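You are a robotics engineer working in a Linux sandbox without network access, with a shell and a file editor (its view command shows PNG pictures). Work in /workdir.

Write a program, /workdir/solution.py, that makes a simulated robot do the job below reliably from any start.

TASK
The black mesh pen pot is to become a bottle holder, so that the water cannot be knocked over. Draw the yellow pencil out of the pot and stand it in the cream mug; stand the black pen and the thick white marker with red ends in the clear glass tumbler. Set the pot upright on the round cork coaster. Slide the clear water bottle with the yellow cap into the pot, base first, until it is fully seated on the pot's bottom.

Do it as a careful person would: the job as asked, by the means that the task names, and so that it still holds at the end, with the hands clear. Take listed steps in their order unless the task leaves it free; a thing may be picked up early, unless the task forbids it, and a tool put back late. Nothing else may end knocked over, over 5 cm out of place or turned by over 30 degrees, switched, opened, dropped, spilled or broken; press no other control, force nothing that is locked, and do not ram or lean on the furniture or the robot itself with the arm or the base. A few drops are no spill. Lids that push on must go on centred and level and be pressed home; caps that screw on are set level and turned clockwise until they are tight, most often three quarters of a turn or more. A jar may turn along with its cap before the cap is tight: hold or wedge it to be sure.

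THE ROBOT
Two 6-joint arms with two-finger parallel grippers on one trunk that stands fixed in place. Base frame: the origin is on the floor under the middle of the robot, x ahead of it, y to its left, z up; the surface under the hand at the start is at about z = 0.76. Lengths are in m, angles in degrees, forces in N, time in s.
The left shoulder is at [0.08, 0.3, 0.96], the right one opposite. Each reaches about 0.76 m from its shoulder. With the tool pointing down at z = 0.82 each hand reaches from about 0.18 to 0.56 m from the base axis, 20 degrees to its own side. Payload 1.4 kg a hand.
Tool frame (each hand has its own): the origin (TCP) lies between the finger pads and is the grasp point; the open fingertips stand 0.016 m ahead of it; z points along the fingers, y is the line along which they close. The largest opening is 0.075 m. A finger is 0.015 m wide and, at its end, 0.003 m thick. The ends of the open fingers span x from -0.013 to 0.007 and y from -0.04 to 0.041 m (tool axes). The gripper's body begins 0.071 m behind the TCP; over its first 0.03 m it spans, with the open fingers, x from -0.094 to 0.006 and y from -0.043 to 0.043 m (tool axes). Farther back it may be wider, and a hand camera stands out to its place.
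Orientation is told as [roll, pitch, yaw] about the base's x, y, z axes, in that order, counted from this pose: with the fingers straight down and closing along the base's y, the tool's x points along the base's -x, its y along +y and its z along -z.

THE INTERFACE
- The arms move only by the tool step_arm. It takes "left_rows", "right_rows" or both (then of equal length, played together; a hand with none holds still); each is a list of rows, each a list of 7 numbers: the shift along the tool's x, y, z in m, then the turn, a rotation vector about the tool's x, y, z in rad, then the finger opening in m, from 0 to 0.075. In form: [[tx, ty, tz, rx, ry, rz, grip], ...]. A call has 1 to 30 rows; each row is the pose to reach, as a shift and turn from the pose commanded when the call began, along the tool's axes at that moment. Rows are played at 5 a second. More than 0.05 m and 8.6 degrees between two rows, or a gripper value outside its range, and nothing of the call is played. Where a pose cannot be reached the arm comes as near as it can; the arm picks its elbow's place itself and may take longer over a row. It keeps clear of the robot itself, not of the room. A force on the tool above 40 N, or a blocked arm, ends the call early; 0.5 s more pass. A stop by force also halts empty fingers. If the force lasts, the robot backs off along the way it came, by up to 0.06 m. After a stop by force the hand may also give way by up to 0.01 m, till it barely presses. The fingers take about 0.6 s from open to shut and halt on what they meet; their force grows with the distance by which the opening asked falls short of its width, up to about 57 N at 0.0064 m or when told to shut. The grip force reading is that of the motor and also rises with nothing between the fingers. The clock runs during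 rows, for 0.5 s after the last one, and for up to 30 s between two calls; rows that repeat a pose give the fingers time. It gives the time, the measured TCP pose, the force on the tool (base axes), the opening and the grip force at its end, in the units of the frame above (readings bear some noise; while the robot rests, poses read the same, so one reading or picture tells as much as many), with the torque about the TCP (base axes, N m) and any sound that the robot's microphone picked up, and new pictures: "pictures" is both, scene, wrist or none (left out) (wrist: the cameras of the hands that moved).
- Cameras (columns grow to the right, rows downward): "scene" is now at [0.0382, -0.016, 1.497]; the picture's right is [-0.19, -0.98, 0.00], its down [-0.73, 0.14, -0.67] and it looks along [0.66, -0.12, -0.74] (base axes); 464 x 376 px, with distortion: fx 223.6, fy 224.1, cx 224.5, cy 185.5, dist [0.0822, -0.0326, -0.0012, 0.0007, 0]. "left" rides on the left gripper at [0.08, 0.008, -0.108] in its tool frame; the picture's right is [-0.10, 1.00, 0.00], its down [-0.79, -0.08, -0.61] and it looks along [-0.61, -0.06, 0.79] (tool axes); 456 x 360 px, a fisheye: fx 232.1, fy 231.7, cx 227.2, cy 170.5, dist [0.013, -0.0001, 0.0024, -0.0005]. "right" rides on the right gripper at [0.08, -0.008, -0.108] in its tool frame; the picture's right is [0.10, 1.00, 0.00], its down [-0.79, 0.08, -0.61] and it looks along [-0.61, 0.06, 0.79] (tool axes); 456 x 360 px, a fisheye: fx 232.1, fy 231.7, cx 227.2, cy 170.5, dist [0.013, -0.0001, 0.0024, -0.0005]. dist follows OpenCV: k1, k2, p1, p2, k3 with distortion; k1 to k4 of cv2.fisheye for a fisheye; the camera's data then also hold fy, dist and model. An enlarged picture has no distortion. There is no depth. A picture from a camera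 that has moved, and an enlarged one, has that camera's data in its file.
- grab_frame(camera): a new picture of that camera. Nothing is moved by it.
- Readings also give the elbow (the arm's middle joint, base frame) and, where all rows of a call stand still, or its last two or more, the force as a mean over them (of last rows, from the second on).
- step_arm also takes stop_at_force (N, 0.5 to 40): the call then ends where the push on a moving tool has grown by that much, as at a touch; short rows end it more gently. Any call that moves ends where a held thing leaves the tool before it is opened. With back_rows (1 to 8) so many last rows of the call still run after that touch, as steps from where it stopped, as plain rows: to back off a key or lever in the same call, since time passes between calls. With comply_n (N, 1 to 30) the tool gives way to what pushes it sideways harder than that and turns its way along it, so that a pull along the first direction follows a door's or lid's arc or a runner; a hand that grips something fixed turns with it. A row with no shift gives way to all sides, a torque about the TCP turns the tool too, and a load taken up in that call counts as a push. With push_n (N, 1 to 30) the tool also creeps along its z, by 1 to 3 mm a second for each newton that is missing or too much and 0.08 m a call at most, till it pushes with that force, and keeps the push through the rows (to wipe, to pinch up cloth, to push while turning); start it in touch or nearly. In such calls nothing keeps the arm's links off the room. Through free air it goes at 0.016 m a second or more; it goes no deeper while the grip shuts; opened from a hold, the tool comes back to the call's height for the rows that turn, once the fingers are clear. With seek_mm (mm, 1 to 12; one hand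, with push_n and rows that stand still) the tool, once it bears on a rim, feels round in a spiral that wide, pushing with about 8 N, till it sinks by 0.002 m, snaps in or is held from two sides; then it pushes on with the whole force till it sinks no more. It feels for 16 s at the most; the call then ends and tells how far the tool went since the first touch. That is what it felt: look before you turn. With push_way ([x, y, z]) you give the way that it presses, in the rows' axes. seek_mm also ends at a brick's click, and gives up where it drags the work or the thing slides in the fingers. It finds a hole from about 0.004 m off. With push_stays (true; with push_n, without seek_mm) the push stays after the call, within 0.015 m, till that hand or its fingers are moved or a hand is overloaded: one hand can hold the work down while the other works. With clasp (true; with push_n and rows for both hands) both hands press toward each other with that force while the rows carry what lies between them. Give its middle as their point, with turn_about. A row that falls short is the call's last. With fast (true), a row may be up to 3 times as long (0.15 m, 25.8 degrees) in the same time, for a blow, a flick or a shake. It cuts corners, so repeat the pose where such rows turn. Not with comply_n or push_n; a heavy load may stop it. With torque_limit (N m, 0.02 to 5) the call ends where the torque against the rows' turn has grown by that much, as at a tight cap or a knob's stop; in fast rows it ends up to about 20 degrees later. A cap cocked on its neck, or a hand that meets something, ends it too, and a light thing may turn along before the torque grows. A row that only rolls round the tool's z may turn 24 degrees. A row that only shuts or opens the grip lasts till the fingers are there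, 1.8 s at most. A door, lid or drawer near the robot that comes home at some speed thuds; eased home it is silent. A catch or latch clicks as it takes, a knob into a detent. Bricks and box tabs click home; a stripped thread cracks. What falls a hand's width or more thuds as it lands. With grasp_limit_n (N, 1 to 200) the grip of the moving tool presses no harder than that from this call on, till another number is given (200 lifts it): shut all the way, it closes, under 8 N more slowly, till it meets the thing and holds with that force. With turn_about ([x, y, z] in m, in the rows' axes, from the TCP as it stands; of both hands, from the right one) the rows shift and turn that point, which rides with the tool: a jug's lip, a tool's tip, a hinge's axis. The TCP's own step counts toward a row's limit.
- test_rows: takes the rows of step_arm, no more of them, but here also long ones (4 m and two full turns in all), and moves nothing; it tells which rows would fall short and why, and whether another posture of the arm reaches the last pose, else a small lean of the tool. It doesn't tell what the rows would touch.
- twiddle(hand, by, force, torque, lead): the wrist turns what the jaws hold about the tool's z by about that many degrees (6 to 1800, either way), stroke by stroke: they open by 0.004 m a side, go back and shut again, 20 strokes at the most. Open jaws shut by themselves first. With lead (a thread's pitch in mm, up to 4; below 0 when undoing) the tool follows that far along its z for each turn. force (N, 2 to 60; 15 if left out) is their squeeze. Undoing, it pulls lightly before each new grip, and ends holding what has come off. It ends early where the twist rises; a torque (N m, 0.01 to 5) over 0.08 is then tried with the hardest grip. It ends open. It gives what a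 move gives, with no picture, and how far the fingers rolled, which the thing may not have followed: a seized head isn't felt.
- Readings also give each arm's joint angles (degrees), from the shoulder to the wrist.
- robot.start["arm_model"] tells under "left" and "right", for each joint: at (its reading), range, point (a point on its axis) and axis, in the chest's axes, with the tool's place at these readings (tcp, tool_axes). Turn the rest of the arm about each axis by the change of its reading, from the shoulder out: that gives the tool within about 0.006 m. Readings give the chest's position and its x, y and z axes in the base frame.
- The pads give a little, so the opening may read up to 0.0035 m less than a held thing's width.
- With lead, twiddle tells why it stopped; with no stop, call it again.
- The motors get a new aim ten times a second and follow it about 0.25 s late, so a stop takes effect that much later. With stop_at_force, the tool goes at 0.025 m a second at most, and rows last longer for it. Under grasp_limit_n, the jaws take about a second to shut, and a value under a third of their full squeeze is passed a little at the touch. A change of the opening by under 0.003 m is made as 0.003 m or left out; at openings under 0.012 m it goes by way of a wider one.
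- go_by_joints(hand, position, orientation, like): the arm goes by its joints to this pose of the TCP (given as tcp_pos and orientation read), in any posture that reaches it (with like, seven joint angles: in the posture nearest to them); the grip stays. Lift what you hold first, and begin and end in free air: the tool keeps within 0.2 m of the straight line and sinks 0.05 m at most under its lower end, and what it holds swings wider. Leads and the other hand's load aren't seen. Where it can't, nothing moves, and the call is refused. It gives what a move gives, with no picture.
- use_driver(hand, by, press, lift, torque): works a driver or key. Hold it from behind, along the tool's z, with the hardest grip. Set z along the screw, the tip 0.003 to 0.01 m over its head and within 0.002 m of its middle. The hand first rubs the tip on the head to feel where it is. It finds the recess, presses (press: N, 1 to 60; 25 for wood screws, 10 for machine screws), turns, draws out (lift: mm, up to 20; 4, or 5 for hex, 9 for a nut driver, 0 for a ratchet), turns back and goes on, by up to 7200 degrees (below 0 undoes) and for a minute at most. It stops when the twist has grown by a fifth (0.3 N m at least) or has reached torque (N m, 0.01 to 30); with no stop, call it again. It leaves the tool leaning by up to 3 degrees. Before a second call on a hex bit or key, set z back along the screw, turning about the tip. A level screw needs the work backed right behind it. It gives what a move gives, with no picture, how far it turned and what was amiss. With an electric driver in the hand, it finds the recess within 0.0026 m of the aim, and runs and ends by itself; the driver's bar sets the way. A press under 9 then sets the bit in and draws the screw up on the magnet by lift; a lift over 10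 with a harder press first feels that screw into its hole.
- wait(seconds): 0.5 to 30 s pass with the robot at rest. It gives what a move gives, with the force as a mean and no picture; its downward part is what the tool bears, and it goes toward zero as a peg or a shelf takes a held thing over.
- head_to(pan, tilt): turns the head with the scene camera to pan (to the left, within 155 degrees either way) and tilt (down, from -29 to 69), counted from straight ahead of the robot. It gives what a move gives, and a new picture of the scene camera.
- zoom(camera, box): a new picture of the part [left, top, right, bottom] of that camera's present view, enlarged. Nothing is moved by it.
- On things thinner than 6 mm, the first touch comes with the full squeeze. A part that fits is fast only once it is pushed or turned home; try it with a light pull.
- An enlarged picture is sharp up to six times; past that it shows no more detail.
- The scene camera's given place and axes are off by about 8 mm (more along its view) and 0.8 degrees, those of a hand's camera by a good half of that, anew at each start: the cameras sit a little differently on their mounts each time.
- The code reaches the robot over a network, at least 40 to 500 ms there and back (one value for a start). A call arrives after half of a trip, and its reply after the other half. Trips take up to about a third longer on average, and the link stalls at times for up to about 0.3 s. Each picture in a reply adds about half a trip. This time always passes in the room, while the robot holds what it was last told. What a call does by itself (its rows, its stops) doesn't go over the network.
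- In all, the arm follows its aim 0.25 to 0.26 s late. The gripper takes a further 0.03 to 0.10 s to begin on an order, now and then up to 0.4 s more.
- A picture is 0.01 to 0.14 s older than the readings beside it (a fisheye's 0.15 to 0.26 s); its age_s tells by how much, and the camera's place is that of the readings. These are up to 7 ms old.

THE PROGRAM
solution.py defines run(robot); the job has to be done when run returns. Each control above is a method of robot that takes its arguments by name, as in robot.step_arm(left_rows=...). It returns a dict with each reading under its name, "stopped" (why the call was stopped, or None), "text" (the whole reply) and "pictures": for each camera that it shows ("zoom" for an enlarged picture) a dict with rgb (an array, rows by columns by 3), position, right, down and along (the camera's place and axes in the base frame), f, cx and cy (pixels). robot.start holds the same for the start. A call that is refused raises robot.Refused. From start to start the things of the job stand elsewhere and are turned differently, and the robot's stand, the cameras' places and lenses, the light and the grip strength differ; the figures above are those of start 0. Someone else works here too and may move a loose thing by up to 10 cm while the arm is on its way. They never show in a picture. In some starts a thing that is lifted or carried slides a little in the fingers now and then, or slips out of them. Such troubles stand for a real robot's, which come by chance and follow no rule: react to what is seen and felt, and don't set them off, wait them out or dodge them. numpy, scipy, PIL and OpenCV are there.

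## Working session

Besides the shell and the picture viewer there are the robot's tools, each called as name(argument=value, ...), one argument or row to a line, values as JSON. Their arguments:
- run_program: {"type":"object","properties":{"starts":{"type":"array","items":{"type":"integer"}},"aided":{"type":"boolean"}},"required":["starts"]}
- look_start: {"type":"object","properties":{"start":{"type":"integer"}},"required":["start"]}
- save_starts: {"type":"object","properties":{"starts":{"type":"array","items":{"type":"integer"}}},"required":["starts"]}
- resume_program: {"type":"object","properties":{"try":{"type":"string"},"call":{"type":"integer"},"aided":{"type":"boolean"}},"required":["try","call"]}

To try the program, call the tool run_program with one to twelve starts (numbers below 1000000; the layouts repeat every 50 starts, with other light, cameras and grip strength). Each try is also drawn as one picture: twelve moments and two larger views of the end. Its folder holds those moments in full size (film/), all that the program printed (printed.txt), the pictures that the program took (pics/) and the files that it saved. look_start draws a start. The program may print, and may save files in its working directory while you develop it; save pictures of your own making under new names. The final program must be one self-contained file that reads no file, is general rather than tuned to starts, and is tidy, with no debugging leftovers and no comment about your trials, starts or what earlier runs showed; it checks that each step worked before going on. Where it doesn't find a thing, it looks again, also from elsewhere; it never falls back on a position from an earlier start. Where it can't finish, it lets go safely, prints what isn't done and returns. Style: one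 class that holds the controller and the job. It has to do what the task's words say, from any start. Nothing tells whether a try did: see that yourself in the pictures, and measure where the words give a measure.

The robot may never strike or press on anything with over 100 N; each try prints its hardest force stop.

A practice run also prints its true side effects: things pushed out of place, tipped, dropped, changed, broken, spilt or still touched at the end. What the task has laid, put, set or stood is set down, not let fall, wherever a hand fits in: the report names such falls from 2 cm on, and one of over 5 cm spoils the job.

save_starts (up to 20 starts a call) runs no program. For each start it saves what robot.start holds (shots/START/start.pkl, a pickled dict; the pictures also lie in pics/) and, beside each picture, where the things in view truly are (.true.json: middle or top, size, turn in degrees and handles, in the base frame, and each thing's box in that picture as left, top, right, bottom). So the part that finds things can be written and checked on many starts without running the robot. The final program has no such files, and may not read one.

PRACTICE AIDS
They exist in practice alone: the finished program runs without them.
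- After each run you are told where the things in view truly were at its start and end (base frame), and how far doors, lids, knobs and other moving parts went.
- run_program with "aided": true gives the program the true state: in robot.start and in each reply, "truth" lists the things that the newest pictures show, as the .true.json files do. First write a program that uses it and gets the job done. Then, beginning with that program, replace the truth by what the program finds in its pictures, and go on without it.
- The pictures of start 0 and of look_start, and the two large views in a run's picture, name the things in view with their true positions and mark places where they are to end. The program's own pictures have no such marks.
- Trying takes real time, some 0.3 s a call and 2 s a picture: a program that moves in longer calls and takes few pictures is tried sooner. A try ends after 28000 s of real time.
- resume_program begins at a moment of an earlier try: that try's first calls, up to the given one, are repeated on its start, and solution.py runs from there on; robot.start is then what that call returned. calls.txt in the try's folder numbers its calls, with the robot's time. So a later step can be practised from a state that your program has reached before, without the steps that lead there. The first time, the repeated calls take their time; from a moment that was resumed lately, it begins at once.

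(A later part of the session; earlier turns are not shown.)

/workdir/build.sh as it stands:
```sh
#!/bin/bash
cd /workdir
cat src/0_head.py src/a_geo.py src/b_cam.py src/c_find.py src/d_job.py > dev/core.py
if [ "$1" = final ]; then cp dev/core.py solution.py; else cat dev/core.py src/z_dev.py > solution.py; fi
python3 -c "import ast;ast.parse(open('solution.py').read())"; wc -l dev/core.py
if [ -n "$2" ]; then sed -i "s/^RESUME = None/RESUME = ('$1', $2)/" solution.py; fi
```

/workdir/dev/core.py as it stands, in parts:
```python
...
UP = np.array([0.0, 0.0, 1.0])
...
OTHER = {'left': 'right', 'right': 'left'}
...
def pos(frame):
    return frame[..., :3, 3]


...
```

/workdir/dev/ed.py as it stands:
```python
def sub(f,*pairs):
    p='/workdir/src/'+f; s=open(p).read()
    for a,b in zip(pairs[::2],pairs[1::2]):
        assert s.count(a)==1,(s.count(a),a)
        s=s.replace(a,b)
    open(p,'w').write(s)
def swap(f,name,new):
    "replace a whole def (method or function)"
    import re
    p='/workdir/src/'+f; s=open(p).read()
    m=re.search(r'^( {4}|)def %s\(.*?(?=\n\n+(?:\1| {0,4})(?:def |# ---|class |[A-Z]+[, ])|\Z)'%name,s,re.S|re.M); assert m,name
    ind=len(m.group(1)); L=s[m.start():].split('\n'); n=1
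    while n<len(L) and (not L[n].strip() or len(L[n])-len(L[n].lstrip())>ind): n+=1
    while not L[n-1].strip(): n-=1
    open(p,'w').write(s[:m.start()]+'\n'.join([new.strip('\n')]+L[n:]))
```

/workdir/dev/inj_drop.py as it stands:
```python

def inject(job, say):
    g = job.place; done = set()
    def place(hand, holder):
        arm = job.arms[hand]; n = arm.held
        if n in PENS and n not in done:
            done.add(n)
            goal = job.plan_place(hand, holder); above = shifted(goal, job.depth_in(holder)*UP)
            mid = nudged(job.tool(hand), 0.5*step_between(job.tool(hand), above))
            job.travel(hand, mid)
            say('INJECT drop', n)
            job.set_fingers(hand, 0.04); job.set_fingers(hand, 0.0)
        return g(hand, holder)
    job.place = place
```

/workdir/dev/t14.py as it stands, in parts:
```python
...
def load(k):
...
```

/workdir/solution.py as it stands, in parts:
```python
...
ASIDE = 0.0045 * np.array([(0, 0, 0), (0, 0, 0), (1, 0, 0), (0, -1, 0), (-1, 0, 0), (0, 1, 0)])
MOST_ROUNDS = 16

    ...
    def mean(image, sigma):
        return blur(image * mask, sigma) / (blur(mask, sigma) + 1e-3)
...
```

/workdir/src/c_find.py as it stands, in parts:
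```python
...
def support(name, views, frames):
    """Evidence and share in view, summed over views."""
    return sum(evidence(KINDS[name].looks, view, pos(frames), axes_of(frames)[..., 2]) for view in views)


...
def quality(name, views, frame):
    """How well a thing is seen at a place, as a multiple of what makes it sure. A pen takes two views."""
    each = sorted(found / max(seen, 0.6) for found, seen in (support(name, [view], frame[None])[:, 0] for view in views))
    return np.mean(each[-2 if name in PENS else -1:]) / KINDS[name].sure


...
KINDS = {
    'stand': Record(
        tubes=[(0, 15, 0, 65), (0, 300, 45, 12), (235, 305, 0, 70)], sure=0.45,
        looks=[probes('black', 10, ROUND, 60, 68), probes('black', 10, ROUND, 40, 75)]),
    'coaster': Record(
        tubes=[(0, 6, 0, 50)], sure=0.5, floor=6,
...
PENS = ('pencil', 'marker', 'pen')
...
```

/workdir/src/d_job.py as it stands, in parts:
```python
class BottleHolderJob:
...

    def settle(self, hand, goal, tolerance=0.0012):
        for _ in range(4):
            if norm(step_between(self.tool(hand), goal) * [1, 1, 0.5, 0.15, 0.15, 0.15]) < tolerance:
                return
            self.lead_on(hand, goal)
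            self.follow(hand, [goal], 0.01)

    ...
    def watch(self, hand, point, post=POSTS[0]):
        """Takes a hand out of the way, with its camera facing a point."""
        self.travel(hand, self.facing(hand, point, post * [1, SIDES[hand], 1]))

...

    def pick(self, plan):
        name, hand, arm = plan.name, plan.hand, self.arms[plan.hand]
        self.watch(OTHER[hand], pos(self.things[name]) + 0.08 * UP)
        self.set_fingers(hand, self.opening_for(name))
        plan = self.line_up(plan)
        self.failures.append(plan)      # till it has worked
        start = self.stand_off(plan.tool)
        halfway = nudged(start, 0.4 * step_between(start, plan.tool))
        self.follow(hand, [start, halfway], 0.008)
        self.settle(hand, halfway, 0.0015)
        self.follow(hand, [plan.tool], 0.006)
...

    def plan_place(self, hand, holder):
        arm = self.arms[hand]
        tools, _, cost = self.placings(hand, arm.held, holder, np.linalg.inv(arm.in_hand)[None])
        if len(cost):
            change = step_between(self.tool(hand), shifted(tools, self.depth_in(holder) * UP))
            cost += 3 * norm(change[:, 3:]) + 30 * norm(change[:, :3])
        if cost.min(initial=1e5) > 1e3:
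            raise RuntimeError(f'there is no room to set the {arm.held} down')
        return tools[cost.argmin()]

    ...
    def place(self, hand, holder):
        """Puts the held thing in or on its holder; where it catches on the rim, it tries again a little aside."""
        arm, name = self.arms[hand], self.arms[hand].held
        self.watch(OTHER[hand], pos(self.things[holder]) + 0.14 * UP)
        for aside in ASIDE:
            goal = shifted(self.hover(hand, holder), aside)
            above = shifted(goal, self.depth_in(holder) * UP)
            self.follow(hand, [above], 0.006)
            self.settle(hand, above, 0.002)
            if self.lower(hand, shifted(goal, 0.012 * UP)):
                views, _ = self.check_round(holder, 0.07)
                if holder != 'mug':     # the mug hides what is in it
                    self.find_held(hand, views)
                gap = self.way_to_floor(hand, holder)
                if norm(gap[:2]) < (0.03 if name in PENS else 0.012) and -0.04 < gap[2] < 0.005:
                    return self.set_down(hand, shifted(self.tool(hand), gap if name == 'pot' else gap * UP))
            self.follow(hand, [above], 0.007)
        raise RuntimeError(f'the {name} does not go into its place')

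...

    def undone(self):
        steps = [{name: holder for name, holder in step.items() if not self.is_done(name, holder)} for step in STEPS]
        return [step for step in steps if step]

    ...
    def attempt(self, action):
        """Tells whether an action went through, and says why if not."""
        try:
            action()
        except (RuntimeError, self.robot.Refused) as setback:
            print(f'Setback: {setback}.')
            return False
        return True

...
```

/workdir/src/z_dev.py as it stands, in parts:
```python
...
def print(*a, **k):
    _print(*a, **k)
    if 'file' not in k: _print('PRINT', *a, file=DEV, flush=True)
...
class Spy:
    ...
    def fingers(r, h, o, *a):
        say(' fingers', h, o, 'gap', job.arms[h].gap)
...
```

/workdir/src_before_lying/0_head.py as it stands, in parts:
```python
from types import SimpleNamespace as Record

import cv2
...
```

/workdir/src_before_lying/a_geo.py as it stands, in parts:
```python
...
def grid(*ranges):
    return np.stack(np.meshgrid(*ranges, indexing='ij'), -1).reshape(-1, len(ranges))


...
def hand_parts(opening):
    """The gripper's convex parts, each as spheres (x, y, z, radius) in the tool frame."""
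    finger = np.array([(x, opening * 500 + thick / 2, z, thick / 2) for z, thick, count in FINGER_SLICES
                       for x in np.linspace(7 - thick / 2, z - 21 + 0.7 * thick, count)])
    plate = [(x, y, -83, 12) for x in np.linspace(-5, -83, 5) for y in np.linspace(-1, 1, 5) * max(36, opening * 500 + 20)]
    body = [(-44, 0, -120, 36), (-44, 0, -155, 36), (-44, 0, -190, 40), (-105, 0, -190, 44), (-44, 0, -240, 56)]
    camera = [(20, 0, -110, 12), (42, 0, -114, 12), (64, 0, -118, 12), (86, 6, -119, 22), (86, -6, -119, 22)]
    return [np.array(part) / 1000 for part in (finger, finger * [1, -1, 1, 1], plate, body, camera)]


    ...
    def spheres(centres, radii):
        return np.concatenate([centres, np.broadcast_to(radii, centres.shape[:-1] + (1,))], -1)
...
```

View /workdir/runs/035_start86/film.png

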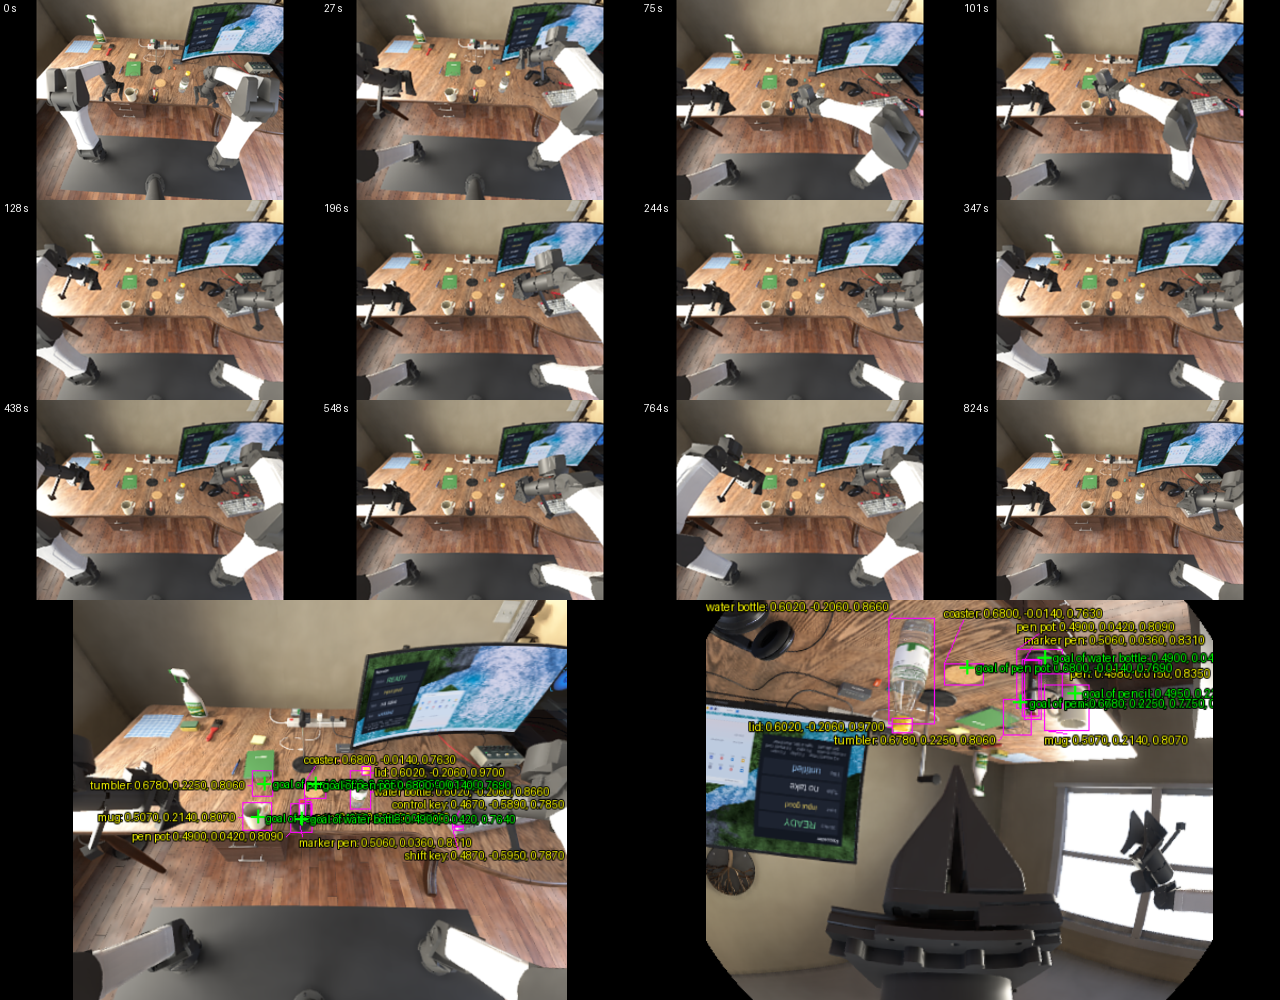

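```bash
cd /workdir && sed -i 's/done = set()/done = {"pencil"}/' dev/inj_drop.py && ./build.sh && cat dev/inj_drop.py >> solution.py && sed -i 's/^MOST_ROUNDS = 16/MOST_ROUNDS = 11/' solution.py; grep -B3 -A3 'slipped' runs/0[0-3]*/dev.txt | grep -v '035_' | cut -c1-230 | head -60
```

```text
1565 dev/core.py
runs/014_start0/dev.txt-[234 452/856s]   settle [-0.1 -0.2 -2.4  0.1  0.3 -0.1] lead [ 0.  -0.2 -0.6 -0.1  0.   0. ]
runs/014_start0/dev.txt-[235 454/861s]  fingers right 0.0 gap 0.0591
runs/014_start0/dev.txt-   TEXT 236 t: 457.5 right joints allow a turn about the tool's z of: [120.0, -110.0] stopped in row 10 (right hand): the held thing left the tool; the commanded pose is now the measured one
runs/014_start0/dev.txt:PRINT Setback: the bottle slipped out of the fingers.
runs/014_start0/dev.txt-[244 463/913s]   stand stand [802.9  42.2   0. ] tilt 0 q 2.00 1 107520
runs/014_start0/dev.txt-[244 463/914s]   stand bottle [ 963.  -265.4    0. ] tilt 0 q 0.84 1 107520
runs/014_start0/dev.txt-[244 463/914s]   MISS bottle
--
runs/014_start5/dev.txt-[193 274/586s]   settle [ 0.8 -0.1  0.6 -0.  -0.3  0.1] lead [-0.4 -0.5 -1.8  0.   0.3  0.1]
runs/014_start5/dev.txt-[195 278/591s]   settle [-0.6 -0.5 -0.9  0.1  0.3  0. ] lead [ 1.   0.2 -1.3  0.2  0.1 -0.1]
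runs/014_start5/dev.txt-[196 280/594s]  fingers right 0.0 gap 0.0059
runs/014_start5/dev.txt:PRINT Setback: the pot slipped out of the fingers.
runs/014_start5/dev.txt-[205 289/615s]   stand stand [855.4  -7.1   0. ] tilt 0 q 1.78 1 107520
runs/014_start5/dev.txt-[205 289/616s]   stand bottle [ 584.8 -249.1    0. ] tilt 0 q 1.76 1 107520
runs/014_start5/dev.txt-[205 289/616s]   stand mug [644.2 252.5   0. ] tilt 0 q 1.58 1 107520
--
runs/020_start16/dev.txt-[194 305/694s] LIFTED gap 0.0061
runs/020_start16/dev.txt-[195 307/698s]  plan place ('right', 'coaster') [ 657.3 -159.3  854.8] az 32 dip 44
runs/020_start16/dev.txt-   TEXT 196 t: 311.9 right joints allow a turn about the tool's z of: [140.0, -100.0] stopped in row 15 (right hand): the held thing left the tool; the commanded pose is now the measured one
runs/020_start16/dev.txt:PRINT Setback: the pot slipped out of the fingers.
runs/020_start16/dev.txt-[204 318/731s]   stand stand [808.8 -19.    0. ] tilt 0 q 2.08 1 107520
runs/020_start16/dev.txt-[204 318/732s]   stand bottle [ 473.4 -339.4    0. ] tilt 0 q 1.92 1 107520
runs/020_start16/dev.txt-[204 318/733s]   stand mug [505.8 239.6   0. ] tilt 0 q 1.82 1 107520
--
runs/022_start22/dev.txt-[164 258/594s]  fingers left 0.0 gap 0.016
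runs/022_start22/dev.txt-[166 261/607s]   learn left True [-0.9 -1.9 -0.7  0.   0.1 -0.3]
runs/022_start22/dev.txt-   TEXT 171 t: 266.0 left joints allow a turn about the tool's z of: [120.0, -120.0] stopped in row 9 (left hand): the held thing left the tool; the commanded pose is now the measured one
runs/022_start22/dev.txt:PRINT Setback: the marker slipped out of the fingers.
runs/022_start22/dev.txt-[179 271/648s]   stand stand [802.1  96.5   0. ] tilt 0 q 2.16 1 107520
runs/022_start22/dev.txt-[179 271/648s]   stand bottle [ 470.1 -144.6    0. ] tilt 0 q 1.71 1 107520
runs/022_start22/dev.txt-[179 271/649s]   stand mug [455.8 390.4   0. ] tilt 0 q 1.72 1 107520
--
--
--
--
```

run_program(
  starts=[85,86,87,88],
  aided=true,
)

```text
start 85: the program ran to its end; ended at 449 s after 260 calls; force stops 0; side effects: none; picture: runs/036_start85/film.png
truly, at the start (base frame, m): pencil middle [0.473, -0.039, 0.849], turned -60.0 degrees; mug middle [0.547, 0.256, 0.807], turned -121.0 degrees; marker pen middle [0.479, -0.08, 0.831], turned 166.0 degrees; tumbler middle [0.638, 0.013, 0.806], turned -169.0 degrees; pen middle [0.461, -0.066, 0.835], turned -5.0 degrees; pen pot middle [0.489, -0.067, 0.809], turned 59.0 degrees; coaster middle [0.594, -0.204, 0.763], turned -27.0 degrees; water bottle middle [0.523, -0.331, 0.866], turned 115.0 degrees; backtick key middle [0.49, -0.621, 0.792], slid to -0.0 (shut 0.0, open 0.004); escape key middle [0.514, -0.616, 0.795], slid to -0.0 (shut 0.0, open 0.004); tab key middle [0.473, -0.63, 0.79], slid to -0.0 (shut 0.0, open 0.004); control key middle [0.417, -0.639, 0.785], slid to -0.0 (shut 0.0, open 0.004); caps lock key middle [0.455, -0.636, 0.788], slid to -0.0 (shut 0.0, open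 0.004); shift key middle [0.437, -0.645, 0.787], slid to -0.0 (shut 0.0, open 0.004); one key middle [0.494, -0.64, 0.792], slid to -0.0 (shut 0.0, open 0.004); function one key middle [0.518, -0.64, 0.795], slid to -0.0 (shut 0.0, open 0.004)
truly, at the end (base frame, m): pencil middle [0.53, 0.253, 0.851], turned 26.0 degrees; mug middle [0.547, 0.256, 0.807], turned -121.0 degrees; marker pen middle [0.642, -0.047, 0.769], turned 172.0 degrees; tumbler middle [0.638, 0.013, 0.806], turned -169.0 degrees; pen middle [0.464, 0.008, 0.764], turned -3.0 degrees; pen pot middle [0.487, -0.066, 0.809], turned 60.0 degrees; coaster middle [0.594, -0.204, 0.763], turned -27.0 degrees; water bottle middle [0.523, -0.331, 0.866], turned 115.0 degrees; lid middle [0.523, -0.331, 0.97], turned 115.0 degrees
truly, parts that move: backtick key slides from 0 (shut) to 4 (open) mm: -0 at the start, -0 to -0 on the way, -0 at the end; escape key slides from 0 (shut) to 4 (open) mm: -0 at the start, -0 to -0 on the way, -0 at the end; tab key slides from 0 (shut) to 4 (open) mm: -0 at the start, -0 to -0 on the way, -0 at the end; control key slides from 0 (shut) to 4 (open) mm: -0 at the start, -0 to -0 on the way, -0 at the end; caps lock key slides from 0 (shut) to 4 (open) mm: -0 at the start, -0 to -0 on the way, -0 at the end; shift key slides from 0 (shut) to 4 (open) mm: -0 at the start, -0 to -0 on the way, -0 at the end; one key slides from 0 (shut) to 4 (open) mm: -0 at the start, -0 to -0 on the way, -0 at the end; function one key slides from 0 (shut) to 4 (open) mm: -0 at the start, -0 to -0 on the way, -0 at the end
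Setback: the pen slipped out of the fingers.
Setback: the marker slipped out of the fingers.
Setback: there is no way to move the marker.
Setback: there is no way to move the marker.
Setback: there is no way to move the marker.
Setback: there is no way to move the marker.
Setback: there is no way to move the pen.
Setback: there is no way to move the marker.
Setback: there is no way to move the marker.
Setback: there is no way to move the marker.
Not done: the pen is not in its place at the tumbler.
Not done: the marker is not in its place at the tumbler.
Not done: the pot is not in its place at the coaster.
Not done: the bottle is not in its place at the pot.

start 86: the program ran to its end; ended at 786 s after 410 calls; force stops 0; side effects: none; picture: runs/036_start86/film.png
truly, at the start (base frame, m): pencil middle [0.469, 0.018, 0.849], turned 49.0 degrees; mug middle [0.507, 0.214, 0.807], turned -49.0 degrees; marker pen middle [0.506, 0.036, 0.831], turned -86.0 degrees; tumbler middle [0.678, 0.225, 0.806], turned 78.0 degrees; pen middle [0.498, 0.015, 0.835], turned 104.0 degrees; pen pot middle [0.49, 0.042, 0.809], turned 168.0 degrees; coaster middle [0.68, -0.014, 0.763], turned -34.0 degrees; water bottle middle [0.602, -0.206, 0.866], turned 125.0 degrees; lid middle [0.602, -0.206, 0.97], turned 125.0 degrees; control key middle [0.467, -0.589, 0.785], slid to -0.0 (shut 0.0, open 0.004); backtick key middle [0.54, -0.571, 0.792], slid to -0.0 (shut 0.0, open 0.004); caps lock key middle [0.505, -0.586, 0.788], slid to -0.0 (shut 0.0, open 0.004); tab key middle [0.523, -0.58, 0.79], slid to -0.0 (shut 0.0, open 0.004); shift key middle [0.487, -0.595, 0.787], slid to -0.0 (shut 0.0, open 0.004); escape key middle [0.564, -0.566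, 0.795], slid to -0.0 (shut 0.0, open 0.004); meta key middle [0.472, -0.612, 0.785], slid to -0.0 (shut 0.0, open 0.004)
truly, at the end (base frame, m): pencil middle [0.473, 0.206, 0.851], turned 46.0 degrees; mug middle [0.507, 0.214, 0.807], turned -49.0 degrees; marker pen middle [0.587, 0.123, 0.827], turned -63.0 degrees; tumbler middle [0.678, 0.225, 0.806], turned 78.0 degrees; pen middle [0.659, 0.115, 0.765], turned -161.0 degrees; pen pot middle [0.49, 0.042, 0.809], turned 168.0 degrees; coaster middle [0.68, -0.014, 0.763], turned -34.0 degrees; water bottle middle [0.602, -0.206, 0.866], turned 125.0 degrees; lid middle [0.602, -0.206, 0.97], turned 125.0 degrees; backtick key middle [0.54, -0.571, 0.792], slid to -0.0 (shut 0.0, open 0.004)
truly, parts that move: control key slides from 0 (shut) to 4 (open) mm: -0 at the start, -0 to -0 on the way, -0 at the end; backtick key slides from 0 (shut) to 4 (open) mm: -0 at the start, -0 to -0 on the way, -0 at the end; caps lock key slides from 0 (shut) to 4 (open) mm: -0 at the start, -0 to -0 on the way, -0 at the end; tab key slides from 0 (shut) to 4 (open) mm: -0 at the start, -0 to -0 on the way, -0 at the end; shift key slides from 0 (shut) to 4 (open) mm: -0 at the start, -0 to -0 on the way, -0 at the end; escape key slides from 0 (shut) to 4 (open) mm: -0 at the start, -0 to -0 on the way, -0 at the end; meta key slides from 0 (shut) to 4 (open) mm: -0 at the start, -0 to -0 on the way, -0 at the end; one key slides from 0 (shut) to 4 (open) mm: -0 at the start, -0 to -0 on the way, -0 at the end
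Setback: the marker slipped out of the fingers.
Setback: the pen slipped out of the fingers.
Setback: there is no way to move the pen.
Setback: there is no way to move the pen.
Setback: there is no way to move the pen.
Setback: there is no way to move the pen.
Setback: there is no way to move the pen.
Setback: there is no way to move the pen.
Setback: there is no way to move the pen.
Setback: there is no way to move the pen.
Not done: the pen is not in its place at the tumbler.
Not done: the marker is not in its place at the tumbler.
Not done: the pot is not in its place at the coaster.
Not done: the bottle is not in its place at the pot.

start 87: the program ran to its end; ended at 531 s after 266 calls; force stops 0; side effects: none; picture: runs/036_start87/film.png
truly, at the start (base frame, m): pencil middle [0.41, 0.098, 0.849], turned -73.0 degrees; mug middle [0.563, 0.239, 0.807], turned 86.0 degrees; marker pen middle [0.406, 0.056, 0.831], turned 153.0 degrees; tumbler middle [0.564, 0.085, 0.806], turned 144.0 degrees; pen middle [0.392, 0.074, 0.835], turned -18.0 degrees; pen pot middle [0.419, 0.067, 0.809], turned 46.0 degrees; coaster middle [0.577, -0.111, 0.763], turned -50.0 degrees; water bottle middle [0.385, -0.086, 0.866], turned -19.0 degrees; lid middle [0.385, -0.086, 0.97], turned -19.0 degrees; escape key middle [0.464, -0.566, 0.795], slid to -0.0 (shut 0.0, open 0.004); backtick key middle [0.44, -0.571, 0.792], slid to -0.0 (shut 0.0, open 0.004); tab key middle [0.423, -0.58, 0.79], slid to -0.0 (shut 0.0, open 0.004); caps lock key middle [0.405, -0.586, 0.788], slid to -0.0 (shut 0.0, open 0.004); control key middle [0.367, -0.589, 0.785], slid to -0.0 (shut 0.0, open 0.004); one key middle [0.444, -0.59, 0.792], slid to -0.0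 (shut 0.0, open 0.004); shift key middle [0.387, -0.595, 0.787], slid to -0.0 (shut 0.0, open 0.004)
truly, at the end (base frame, m): pencil middle [0.536, 0.205, 0.851], turned 23.0 degrees; mug middle [0.563, 0.239, 0.807], turned 86.0 degrees; marker pen middle [0.487, 0.118, 0.77], turned -110.0 degrees; tumbler middle [0.564, 0.085, 0.806], turned 144.0 degrees; pen middle [0.523, 0.103, 0.764], turned 76.0 degrees; pen pot middle [0.418, 0.068, 0.809], turned 46.0 degrees; coaster middle [0.577, -0.111, 0.763], turned -50.0 degrees; water bottle middle [0.385, -0.086, 0.866], turned -19.0 degrees; lid middle [0.385, -0.086, 0.97], turned -19.0 degrees; control key middle [0.367, -0.589, 0.785], slid to -0.0 (shut 0.0, open 0.004); tab key middle [0.423, -0.58, 0.79], slid to -0.0 (shut 0.0, open 0.004); caps lock key middle [0.405, -0.586, 0.788], slid to -0.0 (shut 0.0, open 0.004); shift key middle [0.387, -0.595, 0.787], slid to -0.0 (shut 0.0, open 0.004); meta key middle [0.372, -0.612, 0.785], slid to -0.0 (shut 0.0, open 0.004); alt key middle [0.376, -0.636, 0.785], slid to -0.0 (shut 0.0, open 0.004)
truly, parts that move: escape key slides from 0 (shut) to 4 (open) mm: -0 at the start, -0 to -0 on the way, -0 at the end; backtick key slides from 0 (shut) to 4 (open) mm: -0 at the start, -0 to -0 on the way, -0 at the end; tab key slides from 0 (shut) to 4 (open) mm: -0 at the start, -0 to -0 on the way, -0 at the end; caps lock key slides from 0 (shut) to 4 (open) mm: -0 at the start, -0 to -0 on the way, -0 at the end; control key slides from 0 (shut) to 4 (open) mm: -0 at the start, -0 to -0 on the way, -0 at the end; one key slides from 0 (shut) to 4 (open) mm: -0 at the start, -0 to -0 on the way, -0 at the end; shift key slides from 0 (shut) to 4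 (open) mm: -0 at the start, -0 to -0 on the way, -0 at the end; function one key slides from 0 (shut) to 4 (open) mm: -0 at the start, -0 to -0 on the way, -0 at the end
Setback: the marker slipped out of the fingers.
Setback: the pen slipped out of the fingers.
Setback: there is no way to move the marker.
Setback: there is no way to move the marker.
Setback: there is no way to move the marker.
Setback: there is no way to move the marker.
Setback: there is no way to move the marker.
Setback: there is no way to move the marker.
Setback: there is no way to move the marker.
Setback: there is no way to move the marker.
Not done: the pen is not in its place at the tumbler.
Not done: the marker is not in its place at the tumbler.
Not done: the pot is not in its place at the coaster.
Not done: the bottle is not in its place at the pot.

start 88: the program ran to its end; ended at 983 s after 461 calls; force stops 0; side effects: none; picture: runs/036_start88/film.png
truly, at the start (base frame, m): pencil middle [0.426, 0.061, 0.849], turned 31.0 degrees; mug middle [0.46, 0.261, 0.807], turned 9.0 degrees; marker pen middle [0.466, 0.067, 0.831], turned -103.0 degrees; tumbler middle [0.654, 0.107, 0.806], turned -18.0 degrees; pen middle [0.452, 0.049, 0.835], turned 86.0 degrees; pen pot middle [0.453, 0.077, 0.809], turned 151.0 degrees; coaster middle [0.635, -0.043, 0.763], turned -100.0 degrees; water bottle middle [0.607, -0.157, 0.866], turned -159.0 degrees; lid middle [0.607, -0.157, 0.97], turned -160.0 degrees; backtick key middle [0.49, -0.571, 0.792], slid to -0.0 (shut 0.0, open 0.004); escape key middle [0.514, -0.566, 0.795], slid to -0.0 (shut 0.0, open 0.004); tab key middle [0.473, -0.58, 0.79], slid to -0.0 (shut 0.0, open 0.004); control key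 middle [0.417, -0.589, 0.785], slid to -0.0 (shut 0.0, open 0.004); caps lock key middle [0.455, -0.586, 0.788], slid to -0.0 (shut 0.0, open 0.004); shift key middle [0.437, -0.595, 0.787], slid to -0.0 (shut 0.0, open 0.004); one key middle [0.494, -0.59, 0.792], slid to -0.0 (shut 0.0, open 0.004)
truly, at the end (base frame, m): pencil middle [0.419, 0.238, 0.851], turned 40.0 degrees; mug middle [0.46, 0.261, 0.807], turned 9.0 degrees; marker pen middle [0.55, 0.088, 0.827], turned -102.0 degrees; tumbler middle [0.654, 0.107, 0.806], turned -18.0 degrees; pen middle [0.457, 0.002, 0.765], turned 40.0 degrees; pen pot middle [0.452, 0.075, 0.809], turned 152.0 degrees; coaster middle [0.635, -0.043, 0.763], turned -100.0 degrees; water bottle middle [0.607, -0.157, 0.866], turned -159.0 degrees; lid middle [0.607, -0.157, 0.97], turned -160.0 degrees; control key middle [0.417, -0.589, 0.785], slid to -0.0 (shut 0.0, open 0.004); caps lock key middle [0.455, -0.586, 0.788], slid to -0.0 (shut 0.0, open 0.004); tab key middle [0.473, -0.58, 0.79], slid to -0.0 (shut 0.0, open 0.004); shift key middle [0.437, -0.595, 0.787], slid to -0.0 (shut 0.0, open 0.004); meta key middle [0.422, -0.612, 0.785], slid to -0.0 (shut 0.0, open 0.004); z key middle [0.444, -0.625, 0.787], slid to -0.0 (shut 0.0, open 0.004)
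truly, parts that move: backtick key slides from 0 (shut) to 4 (open) mm: -0 at the start, -0 to -0 on the way, -0 at the end; escape key slides from 0 (shut) to 4 (open) mm: -0 at the start, -0 to -0 on the way, -0 at the end; tab key slides from 0 (shut) to 4 (open) mm: -0 at the start, -0 to -0 on the way, -0 at the end; control key slides from 0 (shut) to 4 (open) mm: -0 at the start, -0 to -0 on the way, -0 at the end; caps lock key slides from 0 (shut) to 4 (open) mm: -0 at the start, -0 to -0 on the way, -0 at the end; shift key slides from 0 (shut) to 4 (open) mm: -0 at the start, -0 to -0 on the way, -0 at the end; one key slides from 0 (shut) to 4 (open) mm: -0 at the start, -0 to -0 on the way, -0 at the end; monitor power button slides from 0 (shut) to 2 (open) mm: -0 at the start, -0 to -0 on the way, -0 at the end
Setback: the pen slipped out of the fingers.
Setback: the marker slipped out of the fingers.
Setback: there is no room to take the pen.
Setback: there is no room to take the pen.
Setback: there is no room to take the pen.
Setback: there is no room to take the pen.
Setback: there is no room to take the pen.
Setback: there is no room to take the pen.
Setback: there is no room to take the pen.
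Setback: there is no room to take the pen.
Not done: the pen is not in its place at the tumbler.
Not done: the marker is not in its place at the tumbler.
Not done: the pot is not in its place at the coaster.
Not done: the bottle is not in its place at the pot.
```

```bash
cd /workdir && python3 - <<'E'
import pickle,sys; sys.path.insert(0,'dev')
from core import *
np.set_printoptions(precision=1,suppress=True,linewidth=200)
for r,c in (('014_start0',236),('014_start5',197),('020_start16',196),('022_start22',171)):
    try: L=pickle.load(open(f'runs/{r}/log.pkl','rb'))
    except Exception as e: print(r,e); continue
    print(r)
    for m in L['moves']:
        if c-8<=m[6]<=c: print('  ',m[6],m[0],pos(m[2])*1000,m[4],round(m[5],4), L['calls'][m[6]-1][2]['t'])
E
for s in 85 86 87 88; do grep -E 'INJECT|lying| plan |PRINT' runs/036_start$s/dev.txt | sed -n '/INJECT/,$p' | cut -c1-170 | head -24; echo; done
```

```text
014_start0
   233 right [ 497.  -270.4  883.2] None 0.0748 448.2
   234 right [ 536.4 -264.9  859.7] None 0.0748 451.6
   235 right [ 537.5 -264.7  860.9] None 0.0591 454.1
   236 right [ 556.3 -264.3  930.1] None 0.0281 457.5
014_start5
   190 right [537.   -2.5 898. ] None 0.0281 270.3
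   191 right [539.9  -0.9 899.8] None 0.0281 271.5
   192 right [539.5  -0.5 899.1] None 0.0281 272.8
   193 right [539.4  -1.7 898.6] None 0.0281 274.0
   194 right [548.9   5.8 861.8] None 0.0281 276.8
   195 right [550.3   6.2 861.7] None 0.0281 278.0
   196 right [551.2   7.  861.9] None 0.0059 280.4
   197 right [553.1   6.3 888.5] None 0.002 283.2
020_start16
   188 right [457.1 -75.3 878.3] None 0.03 294.7
   189 right [455.7 -73.  875. ] None 0.03 296.0
   190 right [458.9 -71.8 877.5] None 0.03 297.3
   191 right [456.6 -73.2 874.5] None 0.03 298.6
   192 right [468.9 -65.4 842. ] None 0.03 301.4
   193 right [470.7 -63.7 843.5] None 0.0061 303.5
   194 right [471.1 -64.8 870.2] pot 0.0061 305.4
   195 left [ 320.   315.4 1080.5] None 0.0239 307.2
   196 right [ 634.6 -151.5  891.3] None 0.0 311.9
022_start22
   163 left [471.2 108.8 887.8] None 0.0312 255.7
   164 left [470.2 108.7 886.5] None 0.016 257.8
   165 left [469.1 111.2 929. ] marker 0.016 260.6
   171 left [470.5 111.7 991.6] None 0.0 266.0
[116 165/393s] INJECT drop pen
PRINT Setback: the pen slipped out of the fingers.
[130 175/442s]   lying pen [470.3   8.  765.5] az -3 q 2.66 3 {'centre': [0.464, 0.008, 0.764], 'yaw': -3.0, 'tilt': 54}
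[130 175/445s]  plan pen left cost 841425.0 [519.9   0.2 773.9] az 147 dip 39
[130 175/448s]  plan pen right cost 841417.6 [520.5  12.4 758.3] az -145 dip -32
[130 175/451s]  plan marker left cost 2.6 [488.4 -75.3 882.4] az -40 dip 32
[130 175/454s]  plan marker right cost 1.9 [488.4 -79.2 882.4] az 40 dip 42
[138 204/504s]  plan marker right cost 2.1 [487.9 -78.7 882.3] az 39 dip 41
[149 222/546s]  plan place ('right', 'tumbler') [621.2  12.  894.6] az 29 dip 35
[150 225/553s] INJECT drop marker
PRINT Setback: the marker slipped out of the fingers.
[164 233/598s]   lying marker [657.5 -45.7 769.5] az -7 q 2.19 3 {'centre': [0.642, -0.047, 0.769], 'yaw': 172.0, 'tilt': 179}
[164 233/602s]   lying pen [470.5   8.6 765.5] az -2 q 2.64 3 {'centre': [0.464, 0.008, 0.764], 'yaw': -3.0, 'tilt': 54}
[164 233/606s]  plan pen left cost 841425.0 [520.3   1.5 773.9] az 148 dip 39
[164 233/608s]  plan pen right cost 841417.1 [520.7  13.2 773.1] az -146 dip 35
[164 233/611s]  plan marker left cost 841416.2 [708.3 -54.4 763.9] az 152 dip -44
[164 233/614s]  plan marker right cost 841424.2 [708.9 -49.6 764.2] az -160 dip -41
PRINT Setback: there is no way to move the marker.
[176 260/675s]   lying marker [657.8 -45.7 769.5] az -7 q 2.19 3 {'centre': [0.642, -0.047, 0.769], 'yaw': 172.0, 'tilt': 179}
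[176 260/678s]   lying pen [469.4   8.3 765.5] az -3 q 2.65 3 {'centre': [0.464, 0.008, 0.764], 'yaw': -3.0, 'tilt': 54}
[176 260/681s]  plan pen left cost 841425.0 [519.    0.4 773.9] az 146 dip 39
[176 260/684s]  plan pen right cost 841417.1 [519.7  12.5 758.3] az -145 dip -32
[176 260/688s]  plan marker left cost 841416.2 [708.6 -54.4 763.9] az 152 dip -44
[176 260/691s]  plan marker right cost 841424.2 [709.2 -49.6 764.2] az -160 dip -41

[123 212/475s] INJECT drop marker
PRINT Setback: the marker slipped out of the fingers.
[137 223/529s]   lying marker [647.5 130.9 769.5] az -169 q 1.00 3 {'centre': [0.587, 0.123, 0.827], 'yaw': -63.0, 'tilt': 90}
[143 242/558s]   lying marker [512.1 135.4 769.5] az -11 q 0.75 5 {'centre': [0.587, 0.123, 0.827], 'yaw': -63.0, 'tilt': 90}
[149 253/587s]   lying marker [512.1 135.4 769.5] az -11 q 0.75 7 {'centre': [0.587, 0.123, 0.827], 'yaw': -63.0, 'tilt': 90}
[151 264/605s]  plan pen left cost 2.6 [491.    8.1 884. ] az -37 dip 37
[151 264/607s]  plan pen right cost 7.3 [487.4   2.5 883.5] az 33 dip 10
[160 278/640s]  plan pen left cost 2.4 [490.6   7.5 884.5] az -38 dip 37
[173 303/691s]  plan place ('left', 'tumbler') [673.3 185.6 901.7] az -27 dip 35
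[174 307/700s] INJECT drop pen
PRINT Setback: the pen slipped out of the fingers.
[188 317/754s]   lying marker [647.5 130.9 769.5] az -169 q 1.06 3 {'centre': [0.587, 0.123, 0.827], 'yaw': -63.0, 'tilt': 90}
[188 317/758s]   lying pen [656.8 108.4 765.5] az 20 q 2.34 3 {'centre': [0.659, 0.115, 0.765], 'yaw': -161.0, 'tilt': 162}
[194 339/790s]   lying marker [507.8 122.1 769.5] az -7 q 0.76 5 {'centre': [0.587, 0.123, 0.827], 'yaw': -63.0, 'tilt': 90}
[200 351/826s]   lying marker [508.7 112.7 769.5] az 4 q 0.82 7 {'centre': [0.587, 0.123, 0.827], 'yaw': -63.0, 'tilt': 90}
[202 363/847s]  plan pen left cost 777401.0 [706.1 119.2 773.1] az 164 dip 35
[202 363/849s]  plan pen right cost 777398.2 [703.6 126.  754. ] az -150 dip -68
PRINT Setback: there is no way to move the pen.
[214 371/898s]   lying marker [647.5 130.9 769.5] az -169 q 1.05 3 {'centre': [0.587, 0.123, 0.827], 'yaw': -63.0, 'tilt': 90}
[214 371/902s]   lying pen [658.6 108.8 765.5] az 19 q 2.38 3 {'centre': [0.659, 0.115, 0.765], 'yaw': -161.0, 'tilt': 162}
[220 394/935s]   lying marker [512.1 135.4 769.5] az -11 q 0.75 5 {'centre': [0.587, 0.123, 0.827], 'yaw': -63.0, 'tilt': 90}
[226 406/967s]   lying marker [508.7 112.7 769.5] az 4 q 0.77 7 {'centre': [0.587, 0.123, 0.827], 'yaw': -63.0, 'tilt': 90}
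[228 417/987s]  plan pen left cost 777401.0 [707.8 119.5 773.1] az 164 dip 35
[228 417/989s]  plan pen right cost 777398.2 [705.4 126.2 754. ] az -151 dip -68

[121 189/462s] INJECT drop marker
PRINT Setback: the marker slipped out of the fingers.
[135 198/514s]   lying marker [487.6 116.3 769.5] az 68 q 2.17 3 {'centre': [0.49, 0.116, 0.77], 'yaw': -112.0, 'tilt': 36}
[135 198/520s]  plan pen left cost 1.8 [385.9  81.9 883.4] az -33 dip 27
[135 198/523s]  plan pen right cost 2.7 [386.8  77.9 883.8] az 53 dip 34
[135 198/528s]  plan marker left cost 1243.9 [501.7 166.1 774.5] az -38 dip 41
[135 198/531s]  plan marker right cost 841416.2 [508.8 163.2 763.9] az -133 dip -44
[143 232/580s]  plan pen left cost 1.9 [384.6  83.2 884.5] az -32 dip 27
[155 252/626s]  plan place ('left', 'tumbler') [527.6  86.6 898.3] az -30 dip 25
[156 255/631s] INJECT drop pen
PRINT Setback: the pen slipped out of the fingers.
[170 264/681s]   lying marker [486.8 117.2 769.5] az 70 q 2.19 3 {'centre': [0.487, 0.118, 0.77], 'yaw': -110.0, 'tilt': 22}
[170 264/684s]   lying pen [521.1  98.  765.5] az 78 q 1.45 3 {'centre': [0.523, 0.103, 0.764], 'yaw': 76.0, 'tilt': 54}
[170 264/689s]  plan pen left cost 1279.5 [531.3 146.9 777. ] az -102 dip 68
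[170 264/693s]  plan pen right cost 841417.0 [537.6 145.6 773.1] az -137 dip 35
[170 264/698s]  plan marker left cost 1238.4 [500.5 167.  775.8] az -42 dip 56
[170 264/701s]  plan marker right cost 841416.2 [506.5 164.8 774.9] az -134 dip 43
PRINT Setback: there is no way to move the marker.
[182 296/767s]   lying marker [486.2 117.6 769.5] az 70 q 2.21 3 {'centre': [0.487, 0.118, 0.77], 'yaw': -110.0, 'tilt': 22}
[182 296/770s]   lying pen [521.1  98.  765.5] az 78 q 1.42 3 {'centre': [0.523, 0.103, 0.764], 'yaw': 76.0, 'tilt': 54}
[182 296/775s]  plan pen left cost 1277.5 [531.3 146.9 777. ] az -102 dip 68
[182 296/778s]  plan pen right cost 841417.0 [537.6 145.6 773.1] az -137 dip 35
[182 296/783s]  plan marker left cost 1238.5 [502.2 175.1 775.2] az -52 dip 45
[182 296/787s]  plan marker right cost 841416.2 [506.2 165.1 774.9] az -134 dip 43

[124 224/501s] INJECT drop pen
PRINT Setback: the pen slipped out of the fingers.
[138 236/558s]   lying pen [454.1   1.2 765.5] az -140 q 1.62 3 {'centre': [0.457, 0.002, 0.765], 'yaw': 40.0, 'tilt': 179}
[138 236/562s]  plan pen left cost 48.6 [416.  -31.2 776.5] az 40 dip 58
[138 236/564s]  plan pen right cost 841425.4 [415.5 -30.6 754.6] az 34 dip -58
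[138 236/567s]  plan marker left cost 2.0 [456.2  67.9 883.1] az -31 dip 42
[138 236/568s]  plan marker right cost 2.4 [456.5  64.4 883.1] az 40 dip 31
[146 269/620s]  plan marker left cost 2.7 [456.9  66.4 882.6] az -32 dip 42
[157 292/672s]  plan place ('left', 'tumbler') [619.5 108.  896.4] az -28 dip 35
[158 296/681s] INJECT drop marker
PRINT Setback: the marker slipped out of the fingers.
[172 306/735s]   lying marker [597.6 100.3 769.5] az -170 q 0.55 3 {'centre': [0.55, 0.088, 0.827], 'yaw': -102.0, 'tilt': 90}
[172 306/738s]   lying pen [452.4   1.6 765.5] az -139 q 2.14 3 {'centre': [0.457, 0.002, 0.765], 'yaw': 40.0, 'tilt': 179}
[178 329/772s]   lying marker [397.5  96.7 769.5] az -83 q 0.57 5 {'centre': [0.55, 0.088, 0.827], 'yaw': -102.0, 'tilt': 90}
[184 341/804s]   lying marker [398.3  84.5 769.5] az -84 q 0.56 7 {'centre': [0.55, 0.088, 0.827], 'yaw': -102.0, 'tilt': 90}
[186 353/825s]  plan pen left cost 51.7 [414.6 -31.1 776.5] az 41 dip 58
[186 353/828s]  plan pen right cost 777401.4 [414.1 -30.6 754.6] az 35 dip -58
[194 369/873s]   lying pen [601.6  26.2 765.5] az 174 q 0.99 3 {'centre': [0.457, 0.002, 0.765], 'yaw': 40.0, 'tilt': 179}
[194 369/873s]  plan pen left cost 1401.2 [543.3  25.6 766.6] az 22 dip 5
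PRINT Setback: there is no room to take the pen.
[206 385/930s]   lying marker [399.2 112.6 769.5] az -87 q 0.48 3 {'centre': [0.55, 0.088, 0.827], 'yaw': -102.0, 'tilt': 90}
[206 385/933s]   lying pen [455.4   2.4 765.5] az -138 q 1.81 3 {'centre': [0.457, 0.002, 0.765], 'yaw': 40.0, 'tilt': 179}
[212 408/967s]   lying marker [400.7  36.7 769.5] az 90 q 0.49 5 {'centre': [0.55, 0.088, 0.827], 'yaw': -102.0, 'tilt': 90}
[218 421/998s]   lying marker [400.7  36.7 769.5] az 90 q 0.54 7 {'centre': [0.55, 0.088, 0.827], 'yaw': -102.0, 'tilt': 90}
```

```bash
cd /workdir && mkdir -p src_lying && cp src/* src_lying/ && cp src_before_lying/* src/ && python3 - <<'E'
import sys; sys.path.insert(0,'dev')
from ed import *
sub('0_head.py',"from types import SimpleNamespace as Record\n",'''"""Turns the mesh pen pot into a bottle holder: pencil to the mug, pen and marker to the tumbler, pot onto the
coaster, bottle into the pot.

The joints are soft, so their readings do not tell where a tool truly is. Each hand camera is therefore matched to
the grain of the table top as the scene camera shows it, and a Kalman filter learns the arms' faults from that. The
things are found by fitting their shapes and tones to enlarged pictures of all three cameras. Grips and ways are
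chosen among many, with a model of the hand in spheres. After each move all things are looked for afresh, and what
is seen decides the next move; a step that went wrong raises RuntimeError and is simply planned again.

Lengths are in m and angles in degrees unless noted. A pose or frame is a 4 x 4 matrix; a step is a shift followed
by a rotation vector. Most functions also take stacks of these.
"""
from types import SimpleNamespace as Record
''')
sub('a_geo.py',"""    plate = [(x, y, -83, 12) for x in np.linspace(-5, -83, 5) for y in np.linspace(-1, 1, 5) * max(36, opening * 500 + 20)]
""","""    half = max(36, opening * 500 + 20)
    plate = [(x, y, -83, 12) for x, y in grid(np.linspace(-5, -83, 5), np.linspace(-half, half, 5))]
""")
sub('c_find.py',"""    each = sorted(found / max(seen, 0.6) for found, seen in (support(name, [view], frame[None])[:, 0] for view in views))
    return np.mean(each[-2 if name in PENS else -1:]) / KINDS[name].sure
""","""    found, seen = np.hstack([support(name, [view], frame[None]) for view in views])
    best = np.sort(found / np.maximum(seen, 0.6))[-2 if name in PENS else -1:]
    return best.mean() / KINDS[name].sure
""")
sub('d_job.py',"except (RuntimeError, self.robot.Refused) as setback:","except (RuntimeError, np.linalg.LinAlgError, self.robot.Refused) as setback:")
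E
./build.sh final && awk 'length>120{print FILENAME": "FNR": "length}' solution.py; python3 - <<'E'
import ast,re,collections
s=open('/workdir/solution.py').read(); t=ast.parse(s)
names=[n.name for n in ast.walk(t) if isinstance(n,ast.FunctionDef)]+[x.id for n in t.body if isinstance(n,ast.Assign) for tt in n.targets for x in ast.walk(tt) if isinstance(x,ast.Name)]
for n in names:
    if len(re.findall(r'\b%s\b'%n,s))<2: print('unused',n)
for f in ast.walk(t):
    if isinstance(f,ast.FunctionDef):
        loads={x.id for x in ast.walk(f) if isinstance(x,ast.Name) and isinstance(x.ctx,ast.Load)}
        st={x.id for x in ast.walk(f) if isinstance(x,ast.Name) and isinstance(x.ctx,ast.Store)}|{a.arg for a in f.args.args}
        u=st-loads-{'_','self'}
        if u: print(f.name,u)
attrs=collections.Counter(x.attr for x in ast.walk(t) if isinstance(x,ast.Attribute) and isinstance(x.ctx,ast.Load))
for c in ast.walk(t):
    if isinstance(c,ast.Call) and getattr(c.func,'id','')=='Record':
        for k in c.keywords:
            if k.arg and not attrs[k.arg]: print('field',k.arg)
print([f.name for f in ast.walk(t) if isinstance(f,ast.FunctionDef) and not ast.get_docstring(f) and len(f.body)>4])
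E
```

```text
1559 dev/core.py
unused __init__
place {'arm'}
['__init__', 'pick', 'plan_place']
```

```bash
cd /workdir && python3 - <<'E'
import sys; sys.path.insert(0,'dev')
from ed import *
sub('d_job.py',"        arm, name = self.arms[hand], self.arms[hand].held\n        self.watch(OTHER[hand], pos(self.things[holder]) + 0.14 * UP)","        name = self.arms[hand].held\n        self.watch(OTHER[hand], pos(self.things[holder]) + 0.14 * UP)",
"    def pick(self, plan):\n",'    def pick(self, plan):\n        """Takes a thing, checks the grip by its width, and draws the thing clear of its holder."""\n',
"    def plan_place(self, hand, holder):\n",'    def plan_place(self, hand, holder):\n        """The best tool pose to set the held thing down, as it now sits in the fingers."""\n',
"    def settle(self, hand, goal, tolerance=0.0012):\n",'    def settle(self, hand, goal, tolerance):\n        """Corrects the command till the tool is within a tolerance of its goal."""\n',
"    def undone(self):\n",'    def undone(self):\n        """What is left of the steps, by what was last seen."""\n',
)
E
grep -n 'settle(' src/d_job.py; ./build.sh
```

```text
98:    def settle(self, hand, goal, tolerance):
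593:            self.settle(hand, start, 0.003)
614:        self.settle(hand, halfway, 0.0015)
616:        self.settle(hand, plan.tool, 0.002)
636:        self.settle(hand, shifted(plan.tool, way_out), 0.004)
656:            self.settle(hand, above, 0.003)
683:            self.settle(hand, above, 0.002)
1563 dev/core.py
```

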